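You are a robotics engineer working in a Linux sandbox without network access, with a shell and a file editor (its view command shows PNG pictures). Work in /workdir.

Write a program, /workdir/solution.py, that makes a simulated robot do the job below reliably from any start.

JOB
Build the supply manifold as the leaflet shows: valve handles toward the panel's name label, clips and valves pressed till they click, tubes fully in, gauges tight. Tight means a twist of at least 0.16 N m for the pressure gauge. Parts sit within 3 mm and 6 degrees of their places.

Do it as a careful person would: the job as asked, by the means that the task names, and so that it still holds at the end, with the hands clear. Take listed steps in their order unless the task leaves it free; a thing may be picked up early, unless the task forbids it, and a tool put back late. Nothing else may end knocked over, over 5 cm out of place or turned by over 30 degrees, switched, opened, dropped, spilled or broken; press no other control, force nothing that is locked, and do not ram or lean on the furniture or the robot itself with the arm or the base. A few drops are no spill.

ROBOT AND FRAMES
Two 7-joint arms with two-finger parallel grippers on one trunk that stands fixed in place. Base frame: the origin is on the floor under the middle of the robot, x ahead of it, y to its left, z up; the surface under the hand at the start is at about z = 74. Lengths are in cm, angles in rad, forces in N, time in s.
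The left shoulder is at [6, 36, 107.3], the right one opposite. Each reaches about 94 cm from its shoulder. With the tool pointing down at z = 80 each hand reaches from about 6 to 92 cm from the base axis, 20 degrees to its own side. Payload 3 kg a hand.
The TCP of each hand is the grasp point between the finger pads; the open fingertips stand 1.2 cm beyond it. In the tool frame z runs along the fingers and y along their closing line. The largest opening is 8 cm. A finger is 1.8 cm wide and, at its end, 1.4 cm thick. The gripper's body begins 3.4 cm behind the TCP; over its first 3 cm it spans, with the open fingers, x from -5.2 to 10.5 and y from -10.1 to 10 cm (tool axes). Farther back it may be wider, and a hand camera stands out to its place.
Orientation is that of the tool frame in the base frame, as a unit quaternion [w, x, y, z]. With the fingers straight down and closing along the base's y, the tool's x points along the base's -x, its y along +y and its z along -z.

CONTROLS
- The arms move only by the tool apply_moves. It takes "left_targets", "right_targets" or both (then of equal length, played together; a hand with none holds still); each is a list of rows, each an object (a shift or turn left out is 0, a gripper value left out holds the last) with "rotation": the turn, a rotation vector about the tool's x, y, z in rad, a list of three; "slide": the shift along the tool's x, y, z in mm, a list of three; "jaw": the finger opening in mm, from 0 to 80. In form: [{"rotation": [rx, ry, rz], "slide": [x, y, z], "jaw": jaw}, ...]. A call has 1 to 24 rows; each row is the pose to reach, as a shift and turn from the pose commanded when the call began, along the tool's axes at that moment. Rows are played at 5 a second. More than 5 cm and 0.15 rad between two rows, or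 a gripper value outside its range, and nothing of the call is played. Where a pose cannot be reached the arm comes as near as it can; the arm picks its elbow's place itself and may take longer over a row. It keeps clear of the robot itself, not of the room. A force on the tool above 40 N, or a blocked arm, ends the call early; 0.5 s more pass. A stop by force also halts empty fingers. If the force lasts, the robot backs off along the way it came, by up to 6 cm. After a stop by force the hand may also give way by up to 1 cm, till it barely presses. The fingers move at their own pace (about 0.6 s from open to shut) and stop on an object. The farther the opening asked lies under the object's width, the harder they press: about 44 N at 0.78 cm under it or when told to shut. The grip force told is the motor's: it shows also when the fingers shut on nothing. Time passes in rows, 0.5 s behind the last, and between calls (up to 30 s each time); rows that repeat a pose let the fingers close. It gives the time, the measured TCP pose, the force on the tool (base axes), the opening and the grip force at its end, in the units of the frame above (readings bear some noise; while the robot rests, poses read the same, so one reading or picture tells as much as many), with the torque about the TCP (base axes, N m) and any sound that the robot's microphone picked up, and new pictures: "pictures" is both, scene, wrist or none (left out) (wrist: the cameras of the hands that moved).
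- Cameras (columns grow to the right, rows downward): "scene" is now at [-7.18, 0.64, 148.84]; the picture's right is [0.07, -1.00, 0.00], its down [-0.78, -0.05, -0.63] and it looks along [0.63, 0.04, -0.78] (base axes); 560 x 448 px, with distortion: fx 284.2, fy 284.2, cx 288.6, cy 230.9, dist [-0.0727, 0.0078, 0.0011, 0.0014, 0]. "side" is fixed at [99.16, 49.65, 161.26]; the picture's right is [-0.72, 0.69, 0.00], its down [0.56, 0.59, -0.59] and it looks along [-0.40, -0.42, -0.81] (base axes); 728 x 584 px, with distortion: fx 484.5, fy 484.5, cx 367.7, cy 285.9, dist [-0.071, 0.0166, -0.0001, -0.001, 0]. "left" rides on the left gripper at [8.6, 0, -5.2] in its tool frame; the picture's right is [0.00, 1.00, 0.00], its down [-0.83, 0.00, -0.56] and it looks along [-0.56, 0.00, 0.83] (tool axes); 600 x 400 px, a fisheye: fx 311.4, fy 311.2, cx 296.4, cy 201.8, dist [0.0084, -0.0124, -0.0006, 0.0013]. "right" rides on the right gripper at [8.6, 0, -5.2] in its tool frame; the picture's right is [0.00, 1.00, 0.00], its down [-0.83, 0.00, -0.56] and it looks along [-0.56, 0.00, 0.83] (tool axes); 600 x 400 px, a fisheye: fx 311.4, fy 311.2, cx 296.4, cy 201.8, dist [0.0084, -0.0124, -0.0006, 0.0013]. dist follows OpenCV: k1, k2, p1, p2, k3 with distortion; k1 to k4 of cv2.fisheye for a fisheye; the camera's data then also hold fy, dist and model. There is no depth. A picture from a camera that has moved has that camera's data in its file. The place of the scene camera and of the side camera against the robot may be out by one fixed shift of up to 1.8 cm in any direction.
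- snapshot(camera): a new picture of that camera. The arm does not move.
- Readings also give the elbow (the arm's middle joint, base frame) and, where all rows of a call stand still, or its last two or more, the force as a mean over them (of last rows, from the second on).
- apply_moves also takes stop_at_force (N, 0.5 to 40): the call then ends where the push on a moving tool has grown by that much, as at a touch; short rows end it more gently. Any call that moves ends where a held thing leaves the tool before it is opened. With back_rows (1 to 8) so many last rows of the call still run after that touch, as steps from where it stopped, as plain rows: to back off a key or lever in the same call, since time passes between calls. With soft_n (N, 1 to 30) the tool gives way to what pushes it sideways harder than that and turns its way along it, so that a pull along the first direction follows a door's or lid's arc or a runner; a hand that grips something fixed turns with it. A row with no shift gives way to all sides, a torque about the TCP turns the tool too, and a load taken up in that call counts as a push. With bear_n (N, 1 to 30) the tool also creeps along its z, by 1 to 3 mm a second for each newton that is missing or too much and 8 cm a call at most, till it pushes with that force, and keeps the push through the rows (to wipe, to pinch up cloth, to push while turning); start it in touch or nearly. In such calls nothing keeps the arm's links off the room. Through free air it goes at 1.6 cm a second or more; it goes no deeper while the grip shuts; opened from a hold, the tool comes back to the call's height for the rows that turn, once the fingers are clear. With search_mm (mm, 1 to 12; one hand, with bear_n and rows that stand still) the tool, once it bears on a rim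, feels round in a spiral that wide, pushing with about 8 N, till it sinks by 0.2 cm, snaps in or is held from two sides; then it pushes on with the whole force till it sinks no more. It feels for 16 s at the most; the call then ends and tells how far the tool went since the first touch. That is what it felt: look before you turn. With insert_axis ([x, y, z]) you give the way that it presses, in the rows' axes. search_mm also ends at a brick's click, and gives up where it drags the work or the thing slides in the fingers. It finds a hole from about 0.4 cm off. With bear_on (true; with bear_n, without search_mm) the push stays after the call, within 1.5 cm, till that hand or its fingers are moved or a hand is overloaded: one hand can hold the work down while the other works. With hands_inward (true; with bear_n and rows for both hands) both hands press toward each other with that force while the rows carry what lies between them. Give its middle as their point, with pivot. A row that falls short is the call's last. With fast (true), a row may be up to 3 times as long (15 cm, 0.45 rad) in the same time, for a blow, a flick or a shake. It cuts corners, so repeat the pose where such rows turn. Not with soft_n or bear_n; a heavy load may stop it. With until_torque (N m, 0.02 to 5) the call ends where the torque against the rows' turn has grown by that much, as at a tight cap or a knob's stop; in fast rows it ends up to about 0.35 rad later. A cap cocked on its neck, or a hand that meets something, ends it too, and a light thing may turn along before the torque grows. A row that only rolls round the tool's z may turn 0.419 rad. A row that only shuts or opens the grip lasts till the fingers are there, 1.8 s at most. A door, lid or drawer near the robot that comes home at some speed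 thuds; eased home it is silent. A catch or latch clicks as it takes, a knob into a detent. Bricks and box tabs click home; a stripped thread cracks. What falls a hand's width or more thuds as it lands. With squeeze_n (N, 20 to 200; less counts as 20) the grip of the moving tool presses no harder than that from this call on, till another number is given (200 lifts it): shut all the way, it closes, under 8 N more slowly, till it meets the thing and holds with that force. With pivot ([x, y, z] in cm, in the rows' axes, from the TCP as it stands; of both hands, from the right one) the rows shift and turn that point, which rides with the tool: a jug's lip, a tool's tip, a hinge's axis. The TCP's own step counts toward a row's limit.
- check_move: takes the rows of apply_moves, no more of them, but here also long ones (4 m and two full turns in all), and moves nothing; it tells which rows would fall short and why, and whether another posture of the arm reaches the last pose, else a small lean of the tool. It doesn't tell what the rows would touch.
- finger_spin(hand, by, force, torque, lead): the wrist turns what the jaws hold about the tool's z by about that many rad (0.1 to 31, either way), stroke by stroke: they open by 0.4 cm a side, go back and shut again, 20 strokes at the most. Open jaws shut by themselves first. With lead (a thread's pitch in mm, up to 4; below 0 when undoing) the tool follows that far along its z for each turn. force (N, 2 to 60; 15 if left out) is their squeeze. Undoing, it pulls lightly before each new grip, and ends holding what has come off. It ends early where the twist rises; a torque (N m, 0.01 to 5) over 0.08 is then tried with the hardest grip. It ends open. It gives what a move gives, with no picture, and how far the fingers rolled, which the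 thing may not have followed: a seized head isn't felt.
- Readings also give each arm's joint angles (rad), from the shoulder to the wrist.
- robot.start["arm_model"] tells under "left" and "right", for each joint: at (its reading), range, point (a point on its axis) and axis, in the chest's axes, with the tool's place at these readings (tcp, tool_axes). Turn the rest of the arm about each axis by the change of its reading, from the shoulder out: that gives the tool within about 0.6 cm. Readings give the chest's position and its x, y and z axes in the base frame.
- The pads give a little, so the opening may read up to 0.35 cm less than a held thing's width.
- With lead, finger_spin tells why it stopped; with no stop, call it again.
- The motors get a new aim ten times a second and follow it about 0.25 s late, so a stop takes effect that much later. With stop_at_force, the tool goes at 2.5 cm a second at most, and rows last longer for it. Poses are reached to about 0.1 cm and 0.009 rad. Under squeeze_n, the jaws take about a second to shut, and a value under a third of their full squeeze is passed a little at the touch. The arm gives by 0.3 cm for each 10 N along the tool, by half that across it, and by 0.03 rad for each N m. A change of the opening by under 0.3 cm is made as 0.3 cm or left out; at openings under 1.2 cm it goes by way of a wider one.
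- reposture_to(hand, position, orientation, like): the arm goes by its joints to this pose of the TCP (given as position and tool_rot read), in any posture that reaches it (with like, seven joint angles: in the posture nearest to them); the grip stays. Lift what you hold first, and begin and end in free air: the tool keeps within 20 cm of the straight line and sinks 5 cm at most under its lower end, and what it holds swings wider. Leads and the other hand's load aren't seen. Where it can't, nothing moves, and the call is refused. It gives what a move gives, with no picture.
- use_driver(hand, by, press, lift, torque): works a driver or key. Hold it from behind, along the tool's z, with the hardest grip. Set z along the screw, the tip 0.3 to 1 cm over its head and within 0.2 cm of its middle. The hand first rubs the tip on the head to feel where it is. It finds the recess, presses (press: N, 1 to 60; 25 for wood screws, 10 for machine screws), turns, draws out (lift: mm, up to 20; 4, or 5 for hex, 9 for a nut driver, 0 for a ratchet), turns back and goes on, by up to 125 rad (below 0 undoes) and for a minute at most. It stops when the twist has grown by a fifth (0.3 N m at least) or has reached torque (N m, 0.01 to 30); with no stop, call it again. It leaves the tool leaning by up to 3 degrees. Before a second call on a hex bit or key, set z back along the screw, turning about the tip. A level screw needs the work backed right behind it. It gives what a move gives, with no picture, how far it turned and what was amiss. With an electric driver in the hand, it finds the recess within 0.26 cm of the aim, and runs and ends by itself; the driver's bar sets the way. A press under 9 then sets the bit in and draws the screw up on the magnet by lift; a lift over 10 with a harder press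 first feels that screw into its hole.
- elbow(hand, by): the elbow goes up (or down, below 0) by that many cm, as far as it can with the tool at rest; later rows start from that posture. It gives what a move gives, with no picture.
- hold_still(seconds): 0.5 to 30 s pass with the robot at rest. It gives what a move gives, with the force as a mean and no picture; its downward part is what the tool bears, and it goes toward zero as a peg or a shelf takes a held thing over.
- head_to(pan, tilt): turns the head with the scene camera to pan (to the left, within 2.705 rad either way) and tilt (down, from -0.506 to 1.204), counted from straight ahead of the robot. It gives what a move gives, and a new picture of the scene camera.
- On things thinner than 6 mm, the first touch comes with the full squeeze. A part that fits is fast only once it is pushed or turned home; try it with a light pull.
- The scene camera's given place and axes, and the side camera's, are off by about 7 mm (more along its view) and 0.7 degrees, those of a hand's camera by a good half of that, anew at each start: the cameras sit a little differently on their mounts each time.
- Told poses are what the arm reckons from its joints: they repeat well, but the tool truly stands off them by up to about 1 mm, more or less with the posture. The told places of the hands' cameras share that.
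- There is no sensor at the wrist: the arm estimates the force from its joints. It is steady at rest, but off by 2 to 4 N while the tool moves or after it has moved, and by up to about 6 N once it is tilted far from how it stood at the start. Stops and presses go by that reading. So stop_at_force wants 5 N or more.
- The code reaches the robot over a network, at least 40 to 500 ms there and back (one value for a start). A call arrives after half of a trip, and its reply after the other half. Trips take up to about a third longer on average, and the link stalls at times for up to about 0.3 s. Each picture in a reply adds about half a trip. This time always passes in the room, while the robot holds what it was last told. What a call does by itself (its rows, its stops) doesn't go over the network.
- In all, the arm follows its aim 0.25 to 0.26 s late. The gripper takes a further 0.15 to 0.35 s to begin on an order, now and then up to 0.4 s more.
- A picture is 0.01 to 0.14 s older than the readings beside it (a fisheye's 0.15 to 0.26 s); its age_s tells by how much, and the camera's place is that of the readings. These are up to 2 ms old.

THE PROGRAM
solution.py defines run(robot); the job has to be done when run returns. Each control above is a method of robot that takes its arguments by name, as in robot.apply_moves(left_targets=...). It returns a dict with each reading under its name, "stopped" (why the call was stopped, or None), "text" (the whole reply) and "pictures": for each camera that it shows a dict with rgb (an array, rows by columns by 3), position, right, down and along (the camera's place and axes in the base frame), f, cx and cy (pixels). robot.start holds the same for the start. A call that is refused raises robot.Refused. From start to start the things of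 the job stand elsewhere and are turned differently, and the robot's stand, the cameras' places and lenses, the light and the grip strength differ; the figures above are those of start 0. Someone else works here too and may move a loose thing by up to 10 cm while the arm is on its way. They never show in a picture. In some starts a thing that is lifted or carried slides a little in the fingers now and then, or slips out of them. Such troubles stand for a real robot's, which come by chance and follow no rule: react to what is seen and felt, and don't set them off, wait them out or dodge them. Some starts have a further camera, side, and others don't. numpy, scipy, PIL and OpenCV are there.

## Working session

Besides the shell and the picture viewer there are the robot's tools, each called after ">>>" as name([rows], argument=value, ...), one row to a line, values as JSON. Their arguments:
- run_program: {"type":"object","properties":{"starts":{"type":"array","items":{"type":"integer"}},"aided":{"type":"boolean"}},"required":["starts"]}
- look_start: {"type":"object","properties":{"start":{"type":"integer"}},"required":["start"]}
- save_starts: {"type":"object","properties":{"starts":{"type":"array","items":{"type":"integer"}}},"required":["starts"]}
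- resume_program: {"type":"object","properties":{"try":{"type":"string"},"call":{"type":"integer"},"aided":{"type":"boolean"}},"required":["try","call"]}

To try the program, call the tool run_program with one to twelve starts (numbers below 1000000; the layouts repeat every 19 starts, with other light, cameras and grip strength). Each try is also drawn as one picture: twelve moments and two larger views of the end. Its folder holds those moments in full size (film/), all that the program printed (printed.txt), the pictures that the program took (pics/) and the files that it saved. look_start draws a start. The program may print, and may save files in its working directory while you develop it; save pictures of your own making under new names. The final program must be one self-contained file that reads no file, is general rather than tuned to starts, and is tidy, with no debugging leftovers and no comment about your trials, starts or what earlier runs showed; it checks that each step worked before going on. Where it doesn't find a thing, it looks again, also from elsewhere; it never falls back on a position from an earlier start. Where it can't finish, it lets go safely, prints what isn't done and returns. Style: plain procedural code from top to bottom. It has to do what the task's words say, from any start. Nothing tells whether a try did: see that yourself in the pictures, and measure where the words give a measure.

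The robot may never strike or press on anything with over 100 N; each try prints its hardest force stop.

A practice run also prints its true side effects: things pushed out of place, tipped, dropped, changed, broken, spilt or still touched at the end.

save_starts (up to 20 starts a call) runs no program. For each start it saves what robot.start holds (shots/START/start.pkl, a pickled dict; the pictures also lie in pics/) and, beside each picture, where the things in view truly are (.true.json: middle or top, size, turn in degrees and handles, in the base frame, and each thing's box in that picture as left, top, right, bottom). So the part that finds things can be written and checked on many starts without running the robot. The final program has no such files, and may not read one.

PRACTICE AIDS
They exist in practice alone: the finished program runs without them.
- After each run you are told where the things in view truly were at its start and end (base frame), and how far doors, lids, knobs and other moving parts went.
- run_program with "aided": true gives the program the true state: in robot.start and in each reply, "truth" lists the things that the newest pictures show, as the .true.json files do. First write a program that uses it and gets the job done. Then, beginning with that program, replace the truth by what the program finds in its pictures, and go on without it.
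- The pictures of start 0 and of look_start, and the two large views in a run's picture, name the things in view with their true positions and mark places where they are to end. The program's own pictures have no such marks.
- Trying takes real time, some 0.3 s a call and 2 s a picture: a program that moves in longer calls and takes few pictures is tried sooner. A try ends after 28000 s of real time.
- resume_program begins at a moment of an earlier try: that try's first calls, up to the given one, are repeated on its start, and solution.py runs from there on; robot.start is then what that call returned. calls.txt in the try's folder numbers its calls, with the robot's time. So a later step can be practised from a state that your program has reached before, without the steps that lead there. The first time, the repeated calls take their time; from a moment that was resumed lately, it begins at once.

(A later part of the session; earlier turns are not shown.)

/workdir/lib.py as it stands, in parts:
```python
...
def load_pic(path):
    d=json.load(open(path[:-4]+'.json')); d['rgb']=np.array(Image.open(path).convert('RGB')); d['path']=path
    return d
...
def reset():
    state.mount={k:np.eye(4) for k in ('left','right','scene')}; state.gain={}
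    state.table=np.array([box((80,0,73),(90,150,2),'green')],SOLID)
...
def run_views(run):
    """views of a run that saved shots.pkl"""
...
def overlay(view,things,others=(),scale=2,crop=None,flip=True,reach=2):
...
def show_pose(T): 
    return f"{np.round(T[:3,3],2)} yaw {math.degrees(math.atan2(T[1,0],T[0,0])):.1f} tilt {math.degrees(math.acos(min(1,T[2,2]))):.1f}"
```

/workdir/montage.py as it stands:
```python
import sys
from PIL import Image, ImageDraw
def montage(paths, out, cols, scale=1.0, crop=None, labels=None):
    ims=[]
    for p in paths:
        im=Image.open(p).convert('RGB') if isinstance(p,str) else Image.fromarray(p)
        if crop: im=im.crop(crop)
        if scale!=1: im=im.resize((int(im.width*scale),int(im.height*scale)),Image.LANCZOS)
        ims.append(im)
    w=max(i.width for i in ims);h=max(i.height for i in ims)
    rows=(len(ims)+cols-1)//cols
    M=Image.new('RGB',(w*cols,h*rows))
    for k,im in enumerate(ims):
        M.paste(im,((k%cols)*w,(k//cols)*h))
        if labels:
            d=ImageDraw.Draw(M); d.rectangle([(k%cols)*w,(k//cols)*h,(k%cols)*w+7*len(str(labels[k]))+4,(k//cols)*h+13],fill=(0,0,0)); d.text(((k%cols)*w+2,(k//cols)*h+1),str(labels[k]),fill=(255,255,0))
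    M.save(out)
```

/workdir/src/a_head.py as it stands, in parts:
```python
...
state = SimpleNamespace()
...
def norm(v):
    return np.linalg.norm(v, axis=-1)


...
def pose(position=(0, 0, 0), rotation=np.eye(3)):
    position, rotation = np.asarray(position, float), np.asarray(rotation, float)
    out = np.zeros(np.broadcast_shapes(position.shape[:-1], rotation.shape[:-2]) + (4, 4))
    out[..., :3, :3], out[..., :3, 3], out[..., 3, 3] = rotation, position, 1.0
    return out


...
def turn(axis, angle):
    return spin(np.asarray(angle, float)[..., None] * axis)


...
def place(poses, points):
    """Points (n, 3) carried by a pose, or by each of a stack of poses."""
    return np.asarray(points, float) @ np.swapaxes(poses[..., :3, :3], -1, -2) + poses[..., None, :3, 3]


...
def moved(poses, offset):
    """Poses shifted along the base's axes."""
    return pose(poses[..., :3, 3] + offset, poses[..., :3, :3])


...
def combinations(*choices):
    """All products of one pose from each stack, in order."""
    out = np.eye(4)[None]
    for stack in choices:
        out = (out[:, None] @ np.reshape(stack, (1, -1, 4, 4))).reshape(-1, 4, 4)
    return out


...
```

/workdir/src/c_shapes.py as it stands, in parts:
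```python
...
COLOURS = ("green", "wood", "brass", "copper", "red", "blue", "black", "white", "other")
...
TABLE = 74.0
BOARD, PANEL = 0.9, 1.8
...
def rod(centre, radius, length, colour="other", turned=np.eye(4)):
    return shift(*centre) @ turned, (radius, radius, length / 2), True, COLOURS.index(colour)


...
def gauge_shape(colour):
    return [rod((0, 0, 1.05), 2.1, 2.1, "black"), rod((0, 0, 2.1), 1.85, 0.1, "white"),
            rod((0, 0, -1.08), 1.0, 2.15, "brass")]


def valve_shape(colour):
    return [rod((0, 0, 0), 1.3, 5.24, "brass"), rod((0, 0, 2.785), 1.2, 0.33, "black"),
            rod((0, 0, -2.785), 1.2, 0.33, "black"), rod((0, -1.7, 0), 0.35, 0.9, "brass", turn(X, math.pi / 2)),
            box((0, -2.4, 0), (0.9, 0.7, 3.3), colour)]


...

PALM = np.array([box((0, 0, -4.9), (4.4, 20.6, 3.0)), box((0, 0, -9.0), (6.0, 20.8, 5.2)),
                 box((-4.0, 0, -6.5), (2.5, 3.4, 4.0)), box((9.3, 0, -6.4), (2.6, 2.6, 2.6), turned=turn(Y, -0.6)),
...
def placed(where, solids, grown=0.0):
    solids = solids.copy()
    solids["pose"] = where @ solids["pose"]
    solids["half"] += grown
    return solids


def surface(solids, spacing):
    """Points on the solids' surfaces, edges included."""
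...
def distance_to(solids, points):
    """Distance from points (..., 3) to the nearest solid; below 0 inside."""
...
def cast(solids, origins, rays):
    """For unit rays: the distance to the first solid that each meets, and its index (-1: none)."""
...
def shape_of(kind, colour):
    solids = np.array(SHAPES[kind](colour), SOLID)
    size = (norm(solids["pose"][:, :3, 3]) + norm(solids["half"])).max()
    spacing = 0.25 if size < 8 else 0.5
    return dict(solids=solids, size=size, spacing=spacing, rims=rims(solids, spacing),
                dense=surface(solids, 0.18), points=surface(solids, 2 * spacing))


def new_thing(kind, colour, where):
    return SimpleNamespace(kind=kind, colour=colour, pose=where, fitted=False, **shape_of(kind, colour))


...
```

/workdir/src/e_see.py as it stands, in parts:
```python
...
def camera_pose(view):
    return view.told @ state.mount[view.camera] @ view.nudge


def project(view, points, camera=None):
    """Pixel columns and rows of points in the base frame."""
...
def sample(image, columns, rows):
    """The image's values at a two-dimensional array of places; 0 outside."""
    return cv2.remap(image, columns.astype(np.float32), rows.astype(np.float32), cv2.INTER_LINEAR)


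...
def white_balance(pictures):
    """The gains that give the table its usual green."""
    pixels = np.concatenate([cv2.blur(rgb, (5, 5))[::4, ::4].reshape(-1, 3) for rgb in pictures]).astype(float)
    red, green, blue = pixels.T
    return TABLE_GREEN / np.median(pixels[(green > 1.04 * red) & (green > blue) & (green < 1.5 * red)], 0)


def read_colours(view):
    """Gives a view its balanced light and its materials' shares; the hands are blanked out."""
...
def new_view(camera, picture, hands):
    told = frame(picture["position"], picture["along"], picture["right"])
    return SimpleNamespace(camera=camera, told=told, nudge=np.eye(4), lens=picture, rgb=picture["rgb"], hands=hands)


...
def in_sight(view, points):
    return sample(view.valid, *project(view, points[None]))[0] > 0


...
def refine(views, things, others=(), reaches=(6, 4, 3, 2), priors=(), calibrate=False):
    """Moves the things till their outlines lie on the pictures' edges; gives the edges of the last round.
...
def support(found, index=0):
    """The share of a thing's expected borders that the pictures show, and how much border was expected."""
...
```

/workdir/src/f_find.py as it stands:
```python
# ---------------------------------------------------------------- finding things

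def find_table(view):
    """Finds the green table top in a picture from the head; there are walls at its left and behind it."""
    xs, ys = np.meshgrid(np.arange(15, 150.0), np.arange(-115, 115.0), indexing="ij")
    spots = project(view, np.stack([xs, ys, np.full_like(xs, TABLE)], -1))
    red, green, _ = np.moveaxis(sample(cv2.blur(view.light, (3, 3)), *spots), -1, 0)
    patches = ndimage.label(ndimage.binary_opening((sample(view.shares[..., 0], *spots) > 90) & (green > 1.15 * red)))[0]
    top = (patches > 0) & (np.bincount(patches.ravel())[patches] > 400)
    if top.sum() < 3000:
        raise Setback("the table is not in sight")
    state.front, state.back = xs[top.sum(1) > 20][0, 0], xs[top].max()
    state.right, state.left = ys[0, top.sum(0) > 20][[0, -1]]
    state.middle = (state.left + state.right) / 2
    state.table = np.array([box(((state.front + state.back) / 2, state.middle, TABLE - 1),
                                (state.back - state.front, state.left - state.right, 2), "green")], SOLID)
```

View /workdir/v/a.png

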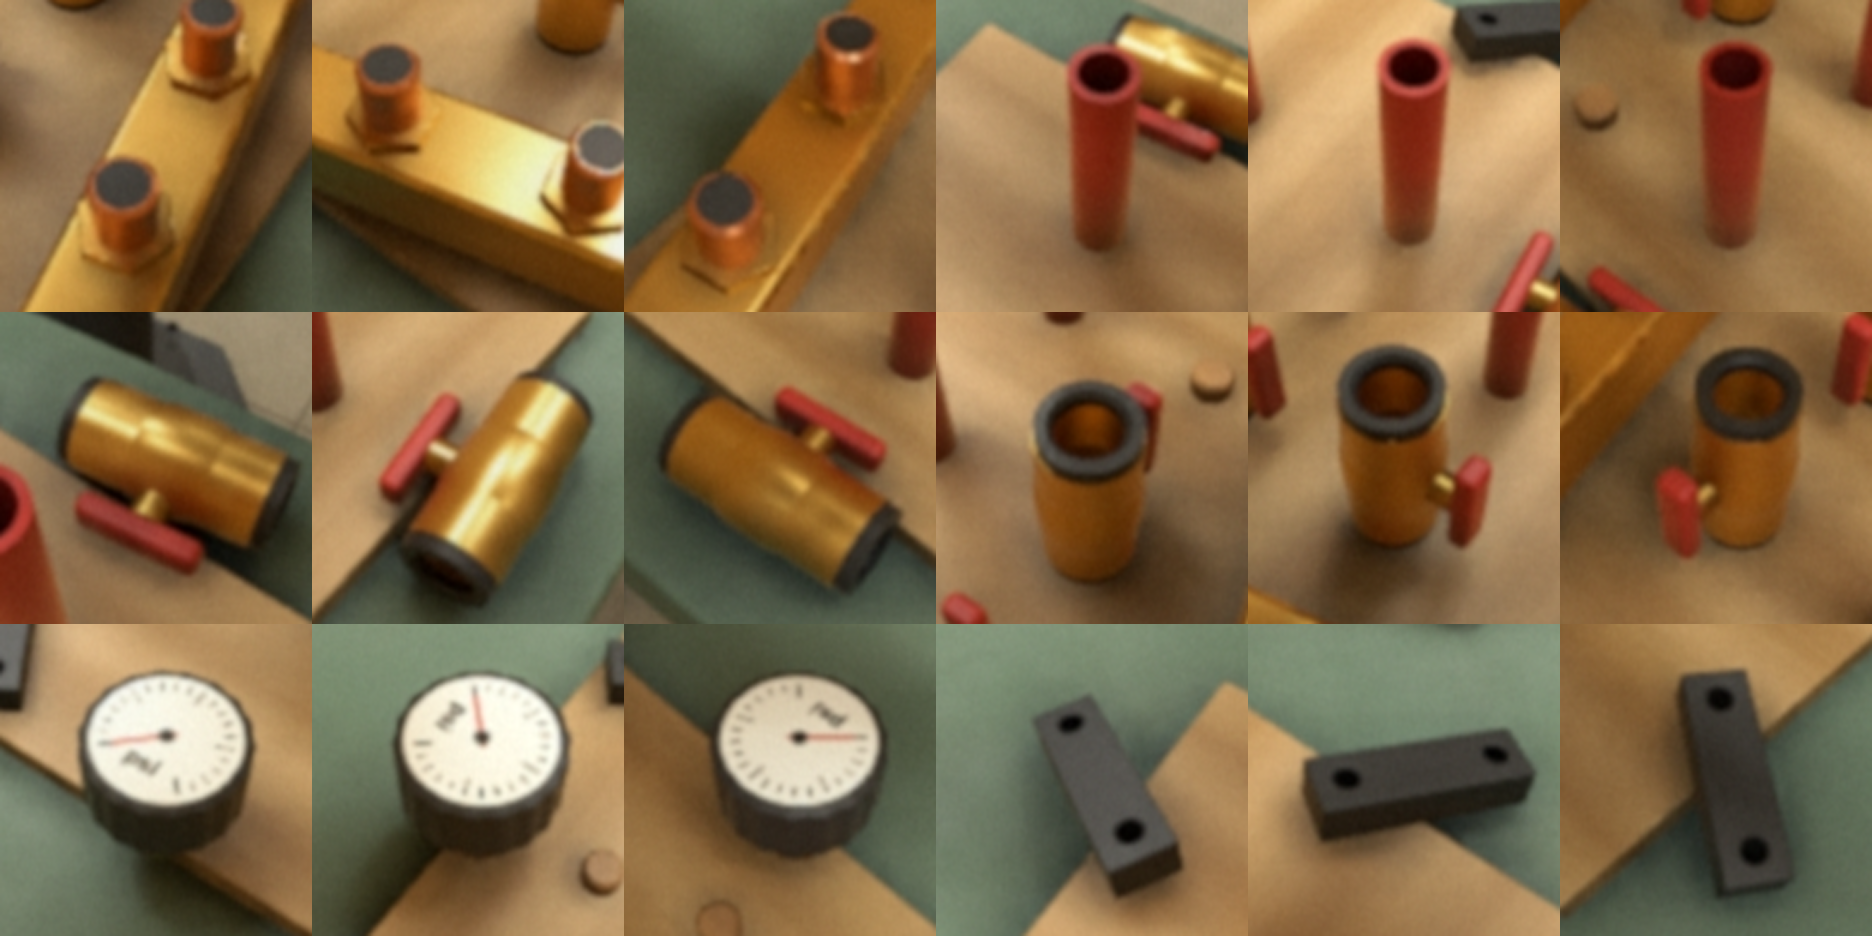

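```bash
cd /workdir; cat >> src/f_find.py <<'E'


VOXEL = 0.4
SIGHTS = [Z] + [(turn(Z, step * math.pi / 3 + lean) @ turn(Y, lean))[:3, 2] for lean in (0.4, 0.7) for step in range(6)]


def evidence(views):
    """For a grid of places over the table, how often the views show each material there."""
    corner = np.array([state.front - 6, state.right, TABLE + VOXEL / 2])
    counts = (165, int((state.left - state.right) / VOXEL), 23)
    grid = (corner + VOXEL * np.stack(np.indices(counts), -1)).astype(np.float32).reshape(-1, counts[2], 3)
    shares = np.zeros((len(grid), counts[2], len(COLOURS)), np.float32)
    for view in views:
        distance = norm(grid[:, 5] - camera_pose(view)[:3, 3])
        near = np.nonzero((distance < 58) & (sample(view.valid, *project(view, grid[:, 5].reshape(counts[:2] + (3,)))).ravel() > 0))[0]
        for part in np.array_split(near, 3) if len(near) > 2 else ():
            weight = (30 / np.maximum(distance[part], 25)).astype(np.float32) ** 2
            shares[part] += sample(view.shares, *project(view, grid[part])) * weight[:, None, None]
    seen = shares.sum(2) / 255
    shares = np.moveaxis(shares / (255 * (seen + 0.1)[..., None]), -1, 0).reshape(-1, *counts)
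    return SimpleNamespace(corner=corner, shares=np.ascontiguousarray(shares), seen=seen.reshape(counts))


def resting_poses(kind):
    """The ways that a thing may stand or lie on the table, on a board or across its edge."""
    lying, levels = turn(X, math.pi / 2), (0, BOARD / 2, BOARD)
    turns = {"header": turn(X, np.array([0, 0.5, -0.5, math.pi / 2, -math.pi / 2])),
             "clip": [np.eye(4), turn(X, 0.3), turn(Y, 0.5), turn(Y, math.pi / 2)],
             "gauge": [np.eye(4), turn(X, math.pi), lying, turn(X, 1.0)],
             "valve": [np.eye(4), *turn(Y, math.pi / 2) @ turn(Z, np.array([0.5, 0.1, -0.4, -1.0, -1.57]))],
             "tube": [np.eye(4), lying], "leaflet": [turn(Y, 0.45)]}.get(kind, [np.eye(4)])
    lowest = [place(turned, shape_of(kind, "red")["dense"])[:, 2].min() for turned in turns]
    return [moved(turned, (TABLE + level - low) * Z) for turned, low in zip(turns, lowest)
            for level in (levels if kind in PARTS else [0])]


@functools.lru_cache(None)
def signatures(kind, colour):
    """For each resting pose and each material: places round the thing, and the evidence to expect there."""
    shape, chance, found = shape_of(kind, colour), np.random.default_rng(0), []
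    for rest in resting_poses(kind):
        solids, marks = placed(rest, shape["solids"]), {}
        for material in set(solids["colour"]) - {len(COLOURS) - 1}:
            points = surface(solids[solids["colour"] == material], 2 * shape["spacing"])
            points = points[(points[:, 2] > TABLE) & (points[:, 2] < TABLE + 8.5)]
            if len(points):
                points = chance.choice(points, 96) + chance.normal(0, [0.7, 0.7, 0.4], (96, 3)) * shape["spacing"] * 4
                points[:, 2] = TABLE + VOXEL * (np.clip((points[:, 2] - TABLE) // VOXEL, 0, 22) + 0.5)
                first = [cast(solids, points + 40 * sight, np.tile(-sight, (96, 1)))[1] for sight in SIGHTS]
                expected = np.mean([(index >= 0) & (solids["colour"][index] == material) for index in first], 0)
                if expected.std() > 0.08:
                    marks[material] = points, expected.astype(np.float32)
        found.append((rest, marks))
    return found


def agreement(observed, expected):
    """Concordance of each row with the expected values: 1 when alike, 0 when unrelated."""
    mean = observed.mean(1)
    spread = (observed * observed).mean(1) - mean ** 2 + expected.var() + (mean - expected.mean()) ** 2
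    return 2 * (observed @ (expected - expected.mean())) / len(expected) / spread


def guesses(volume, kind, colour, taken):
    """Poses at which the evidence looks like the thing, the likeliest first; `taken` marks places to pass over."""
    size = shape_of(kind, colour)["size"]
    stride = 1 if size < 8 else 2 if kind == "header" else 3
    yaws = turn(Z, np.linspace(0, 2 * math.pi, math.ceil(6.3 * size), endpoint=False))
    counts = volume.seen.shape
    poses, scores = [], []
    for rest, marks in signatures(kind, colour):
        level = min(int((rest[2, 3] - TABLE) / VOXEL), 22)
        filled = volume.shares[list(marks), :, :, level].sum(0)
        filled = filled if kind in PARTS else ndimage.maximum_filter(filled, 9)
        cells = stride * np.argwhere(((filled > 0.45) & ~taken[:, :, level])[::stride, ::stride])
        starts = (cells @ [counts[1] * counts[2], counts[2]])[:, None]
        for yaw in yaws if len(cells) else ():
            score = 0
            for material, (points, expected) in marks.items():
                steps = np.rint((place(yaw, points) - volume.corner * Z) / VOXEL).astype(int)
                steps = steps @ [counts[1] * counts[2], counts[2], 1]
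                score = score + agreement(volume.shares[material].take(starts + steps, mode="clip"), expected) / len(marks)
            best = np.argsort(-score)[:60]
            poses.append(moved(yaw @ rest, np.pad(volume.corner[:2] + VOXEL * cells[best], ((0, 0), (0, 1)))))
            scores.append(score[best])
    if not poses:
        return
    poses, scores = np.concatenate(poses), np.concatenate(scores)
    order = np.argsort(-scores)[:(scores > 0.2).sum()]
    poses, scores = poses[order], scores[order]
    while len(poses):
        yield poses[0], scores[0]
        near = np.nonzero(norm(poses[:, :3, 3] - poses[0, :3, 3]) < max(1.6, size / 4))[0]
        alike = np.einsum("nij,sij->ns", poses[near, :3, :3], (poses[0] @ SYMMETRIES[kind])[:, :3, :3]).max(1) > 2.6
        poses, scores = np.delete(poses, near[alike], 0), np.delete(scores, near[alike])


def best_views(views, thing, count):
    """The nearest views that have the thing in sight."""
    points = place(thing.pose, thing.points[::7])
    worth = [in_sight(view, points).mean() / norm(view.told[:3, 3] - thing.pose[:3, 3]) for view in views]
    return [views[index] for index in np.argsort(worth)[::-1][:count] if worth[index] > 0]


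def neighbours(thing, things, reach=12):
    return [other for other in things
            if other is not thing and norm(other.pose[:3, 3] - thing.pose[:3, 3]) < thing.size + other.size + reach]


def overlap(thing, other):
    """How deep two things reach into each other."""
    if norm(other.pose[:3, 3] - thing.pose[:3, 3]) > thing.size + other.size:
        return 0.0
    return -distance_to(placed(other.pose, other.solids), place(thing.pose, thing.points)).min()


def settle(views, thing, reaches):
    """Fits one thing to the views and notes how well they bear it out."""
    views = best_views(views, thing, 8)
    nudges = [view.nudge for view in views]
    flat = [(thing, thing.pose, [3, 3, 0.1, 0.003, 0.003, 0.2])] if thing.kind in ("panel", "board") else []
    thing.support, thing.border = support(refine(views, [thing], neighbours(thing, state.things), reaches, flat))
    for view, nudge in zip(views, nudges):
        view.nudge = nudge


def occupied(volume):
    """The voxels that known things fill."""
    taken = np.zeros(volume.seen.shape, bool)
    for thing in state.things:
        cells = np.rint((place(thing.pose, thing.dense) - volume.corner) / VOXEL).astype(int)
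        taken[tuple(cells[((cells >= 0) & (cells < taken.shape)).all(1)].T)] = True
    taken = ndimage.binary_fill_holes(ndimage.binary_dilation(taken))
    return taken


def find(volume, views, kind, colour, count):
    """Adds up to `count` things of a kind to the known things."""
    reaches = (7, 5, 3, 3, 2) if kind in PARTS else (14, 10, 7, 4, 3)
    tried = []
    for where, score in itertools.islice(guesses(volume, kind, colour, occupied(volume)), 12 + 8 * count):
        sure = [thing for thing in tried if thing.support > SURE]
        thing = new_thing(kind, colour, where)
        if len(apart_from_each_other(sure)) >= count and score < 0.85 * min(other.score for other in sure):
            break
        settle(views, thing, reaches)
        thing.score = score
        if all(overlap(thing, other) < 0.5 for other in state.things):
            tried.append(thing)
    state.tried = tried
    state.things += apart_from_each_other([thing for thing in tried if thing.support > LIKELY])[:count]


SURE, LIKELY = 0.5, 0.3


def apart_from_each_other(things):
    kept = []
    for thing in sorted(things, key=lambda thing: -thing.support - 0.3 * thing.score):
        if all(overlap(thing, other) < 0.4 for other in kept):
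            kept.append(thing)
    return kept
E
python3 - <<'E'
s=open('src/c_shapes.py').read()
s=s.replace('''PALM = np.array(''','''PARTS = ("header", "tube", "gauge", "valve", "clip")
ROUND = turn(Z, np.arange(24) * math.pi / 12)
SYMMETRIES = {"panel": np.eye(4)[None], "leaflet": np.eye(4)[None], "header": np.eye(4)[None], "board": ROUND[::12],
              "clip": combinations(ROUND[::12], turn(Y, np.array([0, math.pi]))), "gauge": ROUND,
              "valve": turn(Y, np.array([0, math.pi])), "tube": combinations(ROUND, turn(Y, np.array([0, math.pi])))}

PALM = np.array(''')
s=s.replace("rod((0, 0, 2.1), 1.85, 0.1, \"white\")","rod((0, 0, 2.1), 1.95, 0.1, \"white\")")
s=s.replace('''    return [rod((0, 0, 0), 1.3, 5.24, "brass"), rod''','''    return [rod((0, 0, 0), 1.25, 5.24, "brass"), rod((0, 0, 0), 1.35, 1.8, "brass"), rod''')
open('src/c_shapes.py','w').write(s)
E
cat >> lib.py <<'E'
RUNS={**{n:f'013_start{n}' for n in (3,7,8)},**{n:f'014_start{n}' for n in (0,1,2,4,5,6,9,10,11,12,13,14)},**{n:f'015_start{n}' for n in (15,16,17,18)}}
def open_run(n,close=False):
    reset(); views=run_views(RUNS[n])
    f=sorted(glob.glob(f'/workdir/runs/{RUNS[n]}/pics/*_scene.png'))[-1]
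    v=new_view('scene',load_pic(f),None); state.gain['scene']=white_balance([v.rgb]); read_colours(v); find_table(v)
    state.things=[]
    return [v for v in views if close or v.tag!='close']
np.set_printoptions(linewidth=220,suppress=True,legacy='1.25')
E
cat > t10.py <<'E'
from lib import *
n=int(sys.argv[1]); views=open_run(n); t=time.time()
def tick(s):
    global t; print(f'{s} {time.time()-t:.1f}s',[(round(x.score,2),round(x.support,2)) for x in getattr(state,'tried',[])]); t=time.time()
vol=evidence(views); tick('volume')
find(vol,views,'panel',None,1); tick('panel')
panel=state.things[0]
refine(views,[panel],(),(10,8,6,4,3),[(panel,panel.pose,[3,3,0.1,0.003,0.003,0.2])],True); tick('calib')
vol=evidence(views); tick('volume')
for kind,col,cnt in (('leaflet',None,1),('board',None,2),('header','red',1),('header','blue',1),('tube','red',3),('tube','blue',3),('gauge',None,2),('valve','red',3),('valve','blue',3),('clip',None,4)):
    find(vol,views,kind,col,cnt); tick(kind)
for x in state.things: print(x.kind,x.colour,show_pose(x.pose),round(x.score,2),round(x.support,2),round(x.border))
montage([overlay(views[k],state.things,scale=1.6) for k in (1,9,24,25)],'v/a.png',2)
E
python3 t10.py 0
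```

```text
volume 1.2s []
panel 2.0s [(0.71, 0.72)]
calib 1.0s [(0.71, 0.72)]
volume 1.1s [(0.71, 0.72)]
leaflet 0.4s [(0.74, 0.4), (0.68, 0.61), (0.58, 0.16)]
board 2.8s [(0.57, 0.0), (0.44, 0.41), (0.37, 0.05), (0.36, 0.1), (0.34, 0.27), (0.32, 0.05), (0.31, 0.0), (0.31, 0.05), (0.31, 0.16), (0.29, 0.04), (0.27, 0.05), (0.27, 0.05), (0.26, 0.18), (0.26, 0.24), (0.25, 0.32), (0.25, 0.08), (0.24, 0.42), (0.24, 0.05), (0.23, 0.05), (0.23, 0.04), (0.23, 0.04), (0.22, 0.07), (0.22, 0.07), (0.22, 0.03), (0.22, 0.07), (0.22, 0.05), (0.21, 0.46)]
header 5.3s [(0.59, 0.64), (0.51, 0.56), (0.5, 0.37), (0.46, 0.34), (0.44, 0.33)]
header 4.0s [(0.63, 0.45), (0.53, 0.35), (0.43, 0.26), (0.42, 0.35), (0.42, 0.53), (0.42, 0.3), (0.42, 0.28), (0.41, 0.3)]
tube 1.4s [(0.74, 0.73), (0.72, 0.22), (0.68, 0.73), (0.68, 0.71), (0.62, 0.16), (0.62, 0.22), (0.59, 0.58), (0.57, 0.25), (0.56, 0.21), (0.56, 0.14), (0.55, 0.09), (0.55, 0.22), (0.54, 0.12), (0.53, 0.2), (0.53, 0.22), (0.52, 0.16), (0.52, 0.09), (0.52, 0.08), (0.51, 0.23), (0.51, 0.13), (0.51, 0.1), (0.51, 0.09)]
tube 0.7s [(0.43, 0.48), (0.42, 0.48), (0.38, 0.45), (0.34, 0.26), (0.27, 0.11), (0.25, 0.12), (0.23, 0.22)]
gauge 4.6s [(0.78, 0.63), (0.72, 0.73)]
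valve 6.6s [(0.72, 0.61), (0.68, 0.6), (0.59, 0.54), (0.53, 0.6), (0.49, 0.49), (0.48, 0.54), (0.44, 0.43), (0.43, 0.44), (0.43, 0.61), (0.42, 0.4), (0.42, 0.63), (0.41, 0.57), (0.41, 0.58), (0.41, 0.43), (0.41, 0.41), (0.41, 0.53), (0.4, 0.41), (0.39, 0.42), (0.39, 0.56), (0.38, 0.38), (0.38, 0.47), (0.38, 0.45), (0.38, 0.28), (0.38, 0.5), (0.37, 0.36), (0.37, 0.36), (0.37, 0.37), (0.37, 0.43), (0.37, 0.44), (0.37, 0.53)]
valve 5.4s [(0.57, 0.58), (0.56, 0.61), (0.5, 0.55), (0.44, 0.59), (0.43, 0.46), (0.43, 0.47), (0.42, 0.56), (0.42, 0.15), (0.41, 0.33), (0.4, 0.17), (0.4, 0.15), (0.4, 0.14), (0.39, 0.42), (0.39, 0.41), (0.39, 0.41), (0.39, 0.19), (0.37, 0.37), (0.37, 0.27), (0.37, 0.52), (0.36, 0.18), (0.36, 0.51), (0.36, 0.1), (0.36, 0.44), (0.36, 0.15), (0.35, 0.44), (0.34, 0.54), (0.33, 0.39), (0.32, 0.15), (0.32, 0.13), (0.32, 0.19), (0.32, 0.17), (0.31, 0.19), (0.31, 0.33), (0.31, 0.08), (0.31, 0.39)]
clip 2.3s [(0.88, 0.82), (0.8, 0.72), (0.78, 0.6), (0.78, 0.77), (0.77, 0.96), (0.77, 0.74), (0.77, 0.76), (0.75, 0.77), (0.75, 0.71), (0.73, 0.75), (0.71, 0.82), (0.7, 0.74), (0.7, 0.82), (0.69, 0.82), (0.63, 0.77), (0.62, 0.52), (0.61, 0.44), (0.6, 0.47), (0.59, 0.38), (0.58, 0.43), (0.58, 0.0), (0.58, 0.82), (0.55, 0.39), (0.55, 0.44), (0.55, 0.0), (0.54, 0.5), (0.54, 0.77), (0.54, 0.53), (0.54, 0.09), (0.54, 0.0), (0.53, 0.47), (0.53, 0.74), (0.53, 0.01), (0.53, 0.68), (0.52, 0.54), (0.52, 0.0), (0.52, 0.35), (0.52, 0.0), (0.52, 0.45), (0.52, 0.75), (0.5, 0.41), (0.5, 0.75), (0.49, 0.24), (0.49, 0.52)]
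panel None [55.83 -1.14 74.08] yaw 19.5 tilt 0.3 0.71 0.72 3553
leaflet None [ 73.45 -72.89  73.75] yaw 89.9 tilt 19.2 0.68 0.61 355
board None [ 57.57 -32.17  74.04] yaw 179.8 tilt 0.1 0.44 0.41 1090
board None [53.2  34.62 73.94] yaw 89.8 tilt 0.1 0.21 0.46 1180
header red [67.51 46.54 75.23] yaw -2.9 tilt 88.3 0.59 0.64 649
header blue [67.6  46.56 75.2 ] yaw -2.8 tilt 87.8 0.42 0.53 629
tube red [53.66 27.09 78.28] yaw 144.0 tilt 0.5 0.74 0.73 279
tube red [60.61 27.07 78.41] yaw 28.8 tilt 0.1 0.68 0.73 283
tube red [46.64 27.1  78.33] yaw 86.4 tilt 0.2 0.68 0.71 285
tube blue [ 60.57 -28.95  78.51] yaw 28.8 tilt 0.9 0.42 0.48 277
tube blue [ 46.54 -29.01  78.47] yaw -72.0 tilt 0.6 0.43 0.48 278
tube blue [ 53.57 -28.97  78.49] yaw -72.0 tilt 0.9 0.38 0.45 270
gauge None [ 78.93 -32.15  76.  ] yaw -46.6 tilt 5.7 0.72 0.73 251
gauge None [48.83 21.14 76.96] yaw -57.9 tilt 6.2 0.78 0.63 387
valve red [47.64 42.91 76.15] yaw 22.4 tilt 87.1 0.72 0.61 445
valve red [73.81 35.46 75.34] yaw -60.1 tilt 88.1 0.68 0.6 443
valve red [64.92 31.26 76.31] yaw -162.2 tilt 89.2 0.59 0.54 482
valve blue [ 40.86 -20.29  75.4 ] yaw -30.5 tilt 89.8 0.56 0.61 406
valve blue [ 50.67 -33.32  76.33] yaw 95.6 tilt 91.0 0.57 0.58 492
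valve blue [ 66.21 -35.64  76.41] yaw 173.8 tilt 89.5 0.5 0.55 431
clip None [ 66.67 -26.4   75.45] yaw -89.7 tilt 1.6 0.77 0.96 221
clip None [73.52 23.89 75.04] yaw -25.3 tilt 16.5 0.88 0.82 197
clip None [ 42.32 -32.96  75.44] yaw -178.2 tilt 10.0 0.71 0.82 221
clip None [73.52 23.89 75.04] yaw 154.7 tilt 16.6 0.7 0.82 197
```

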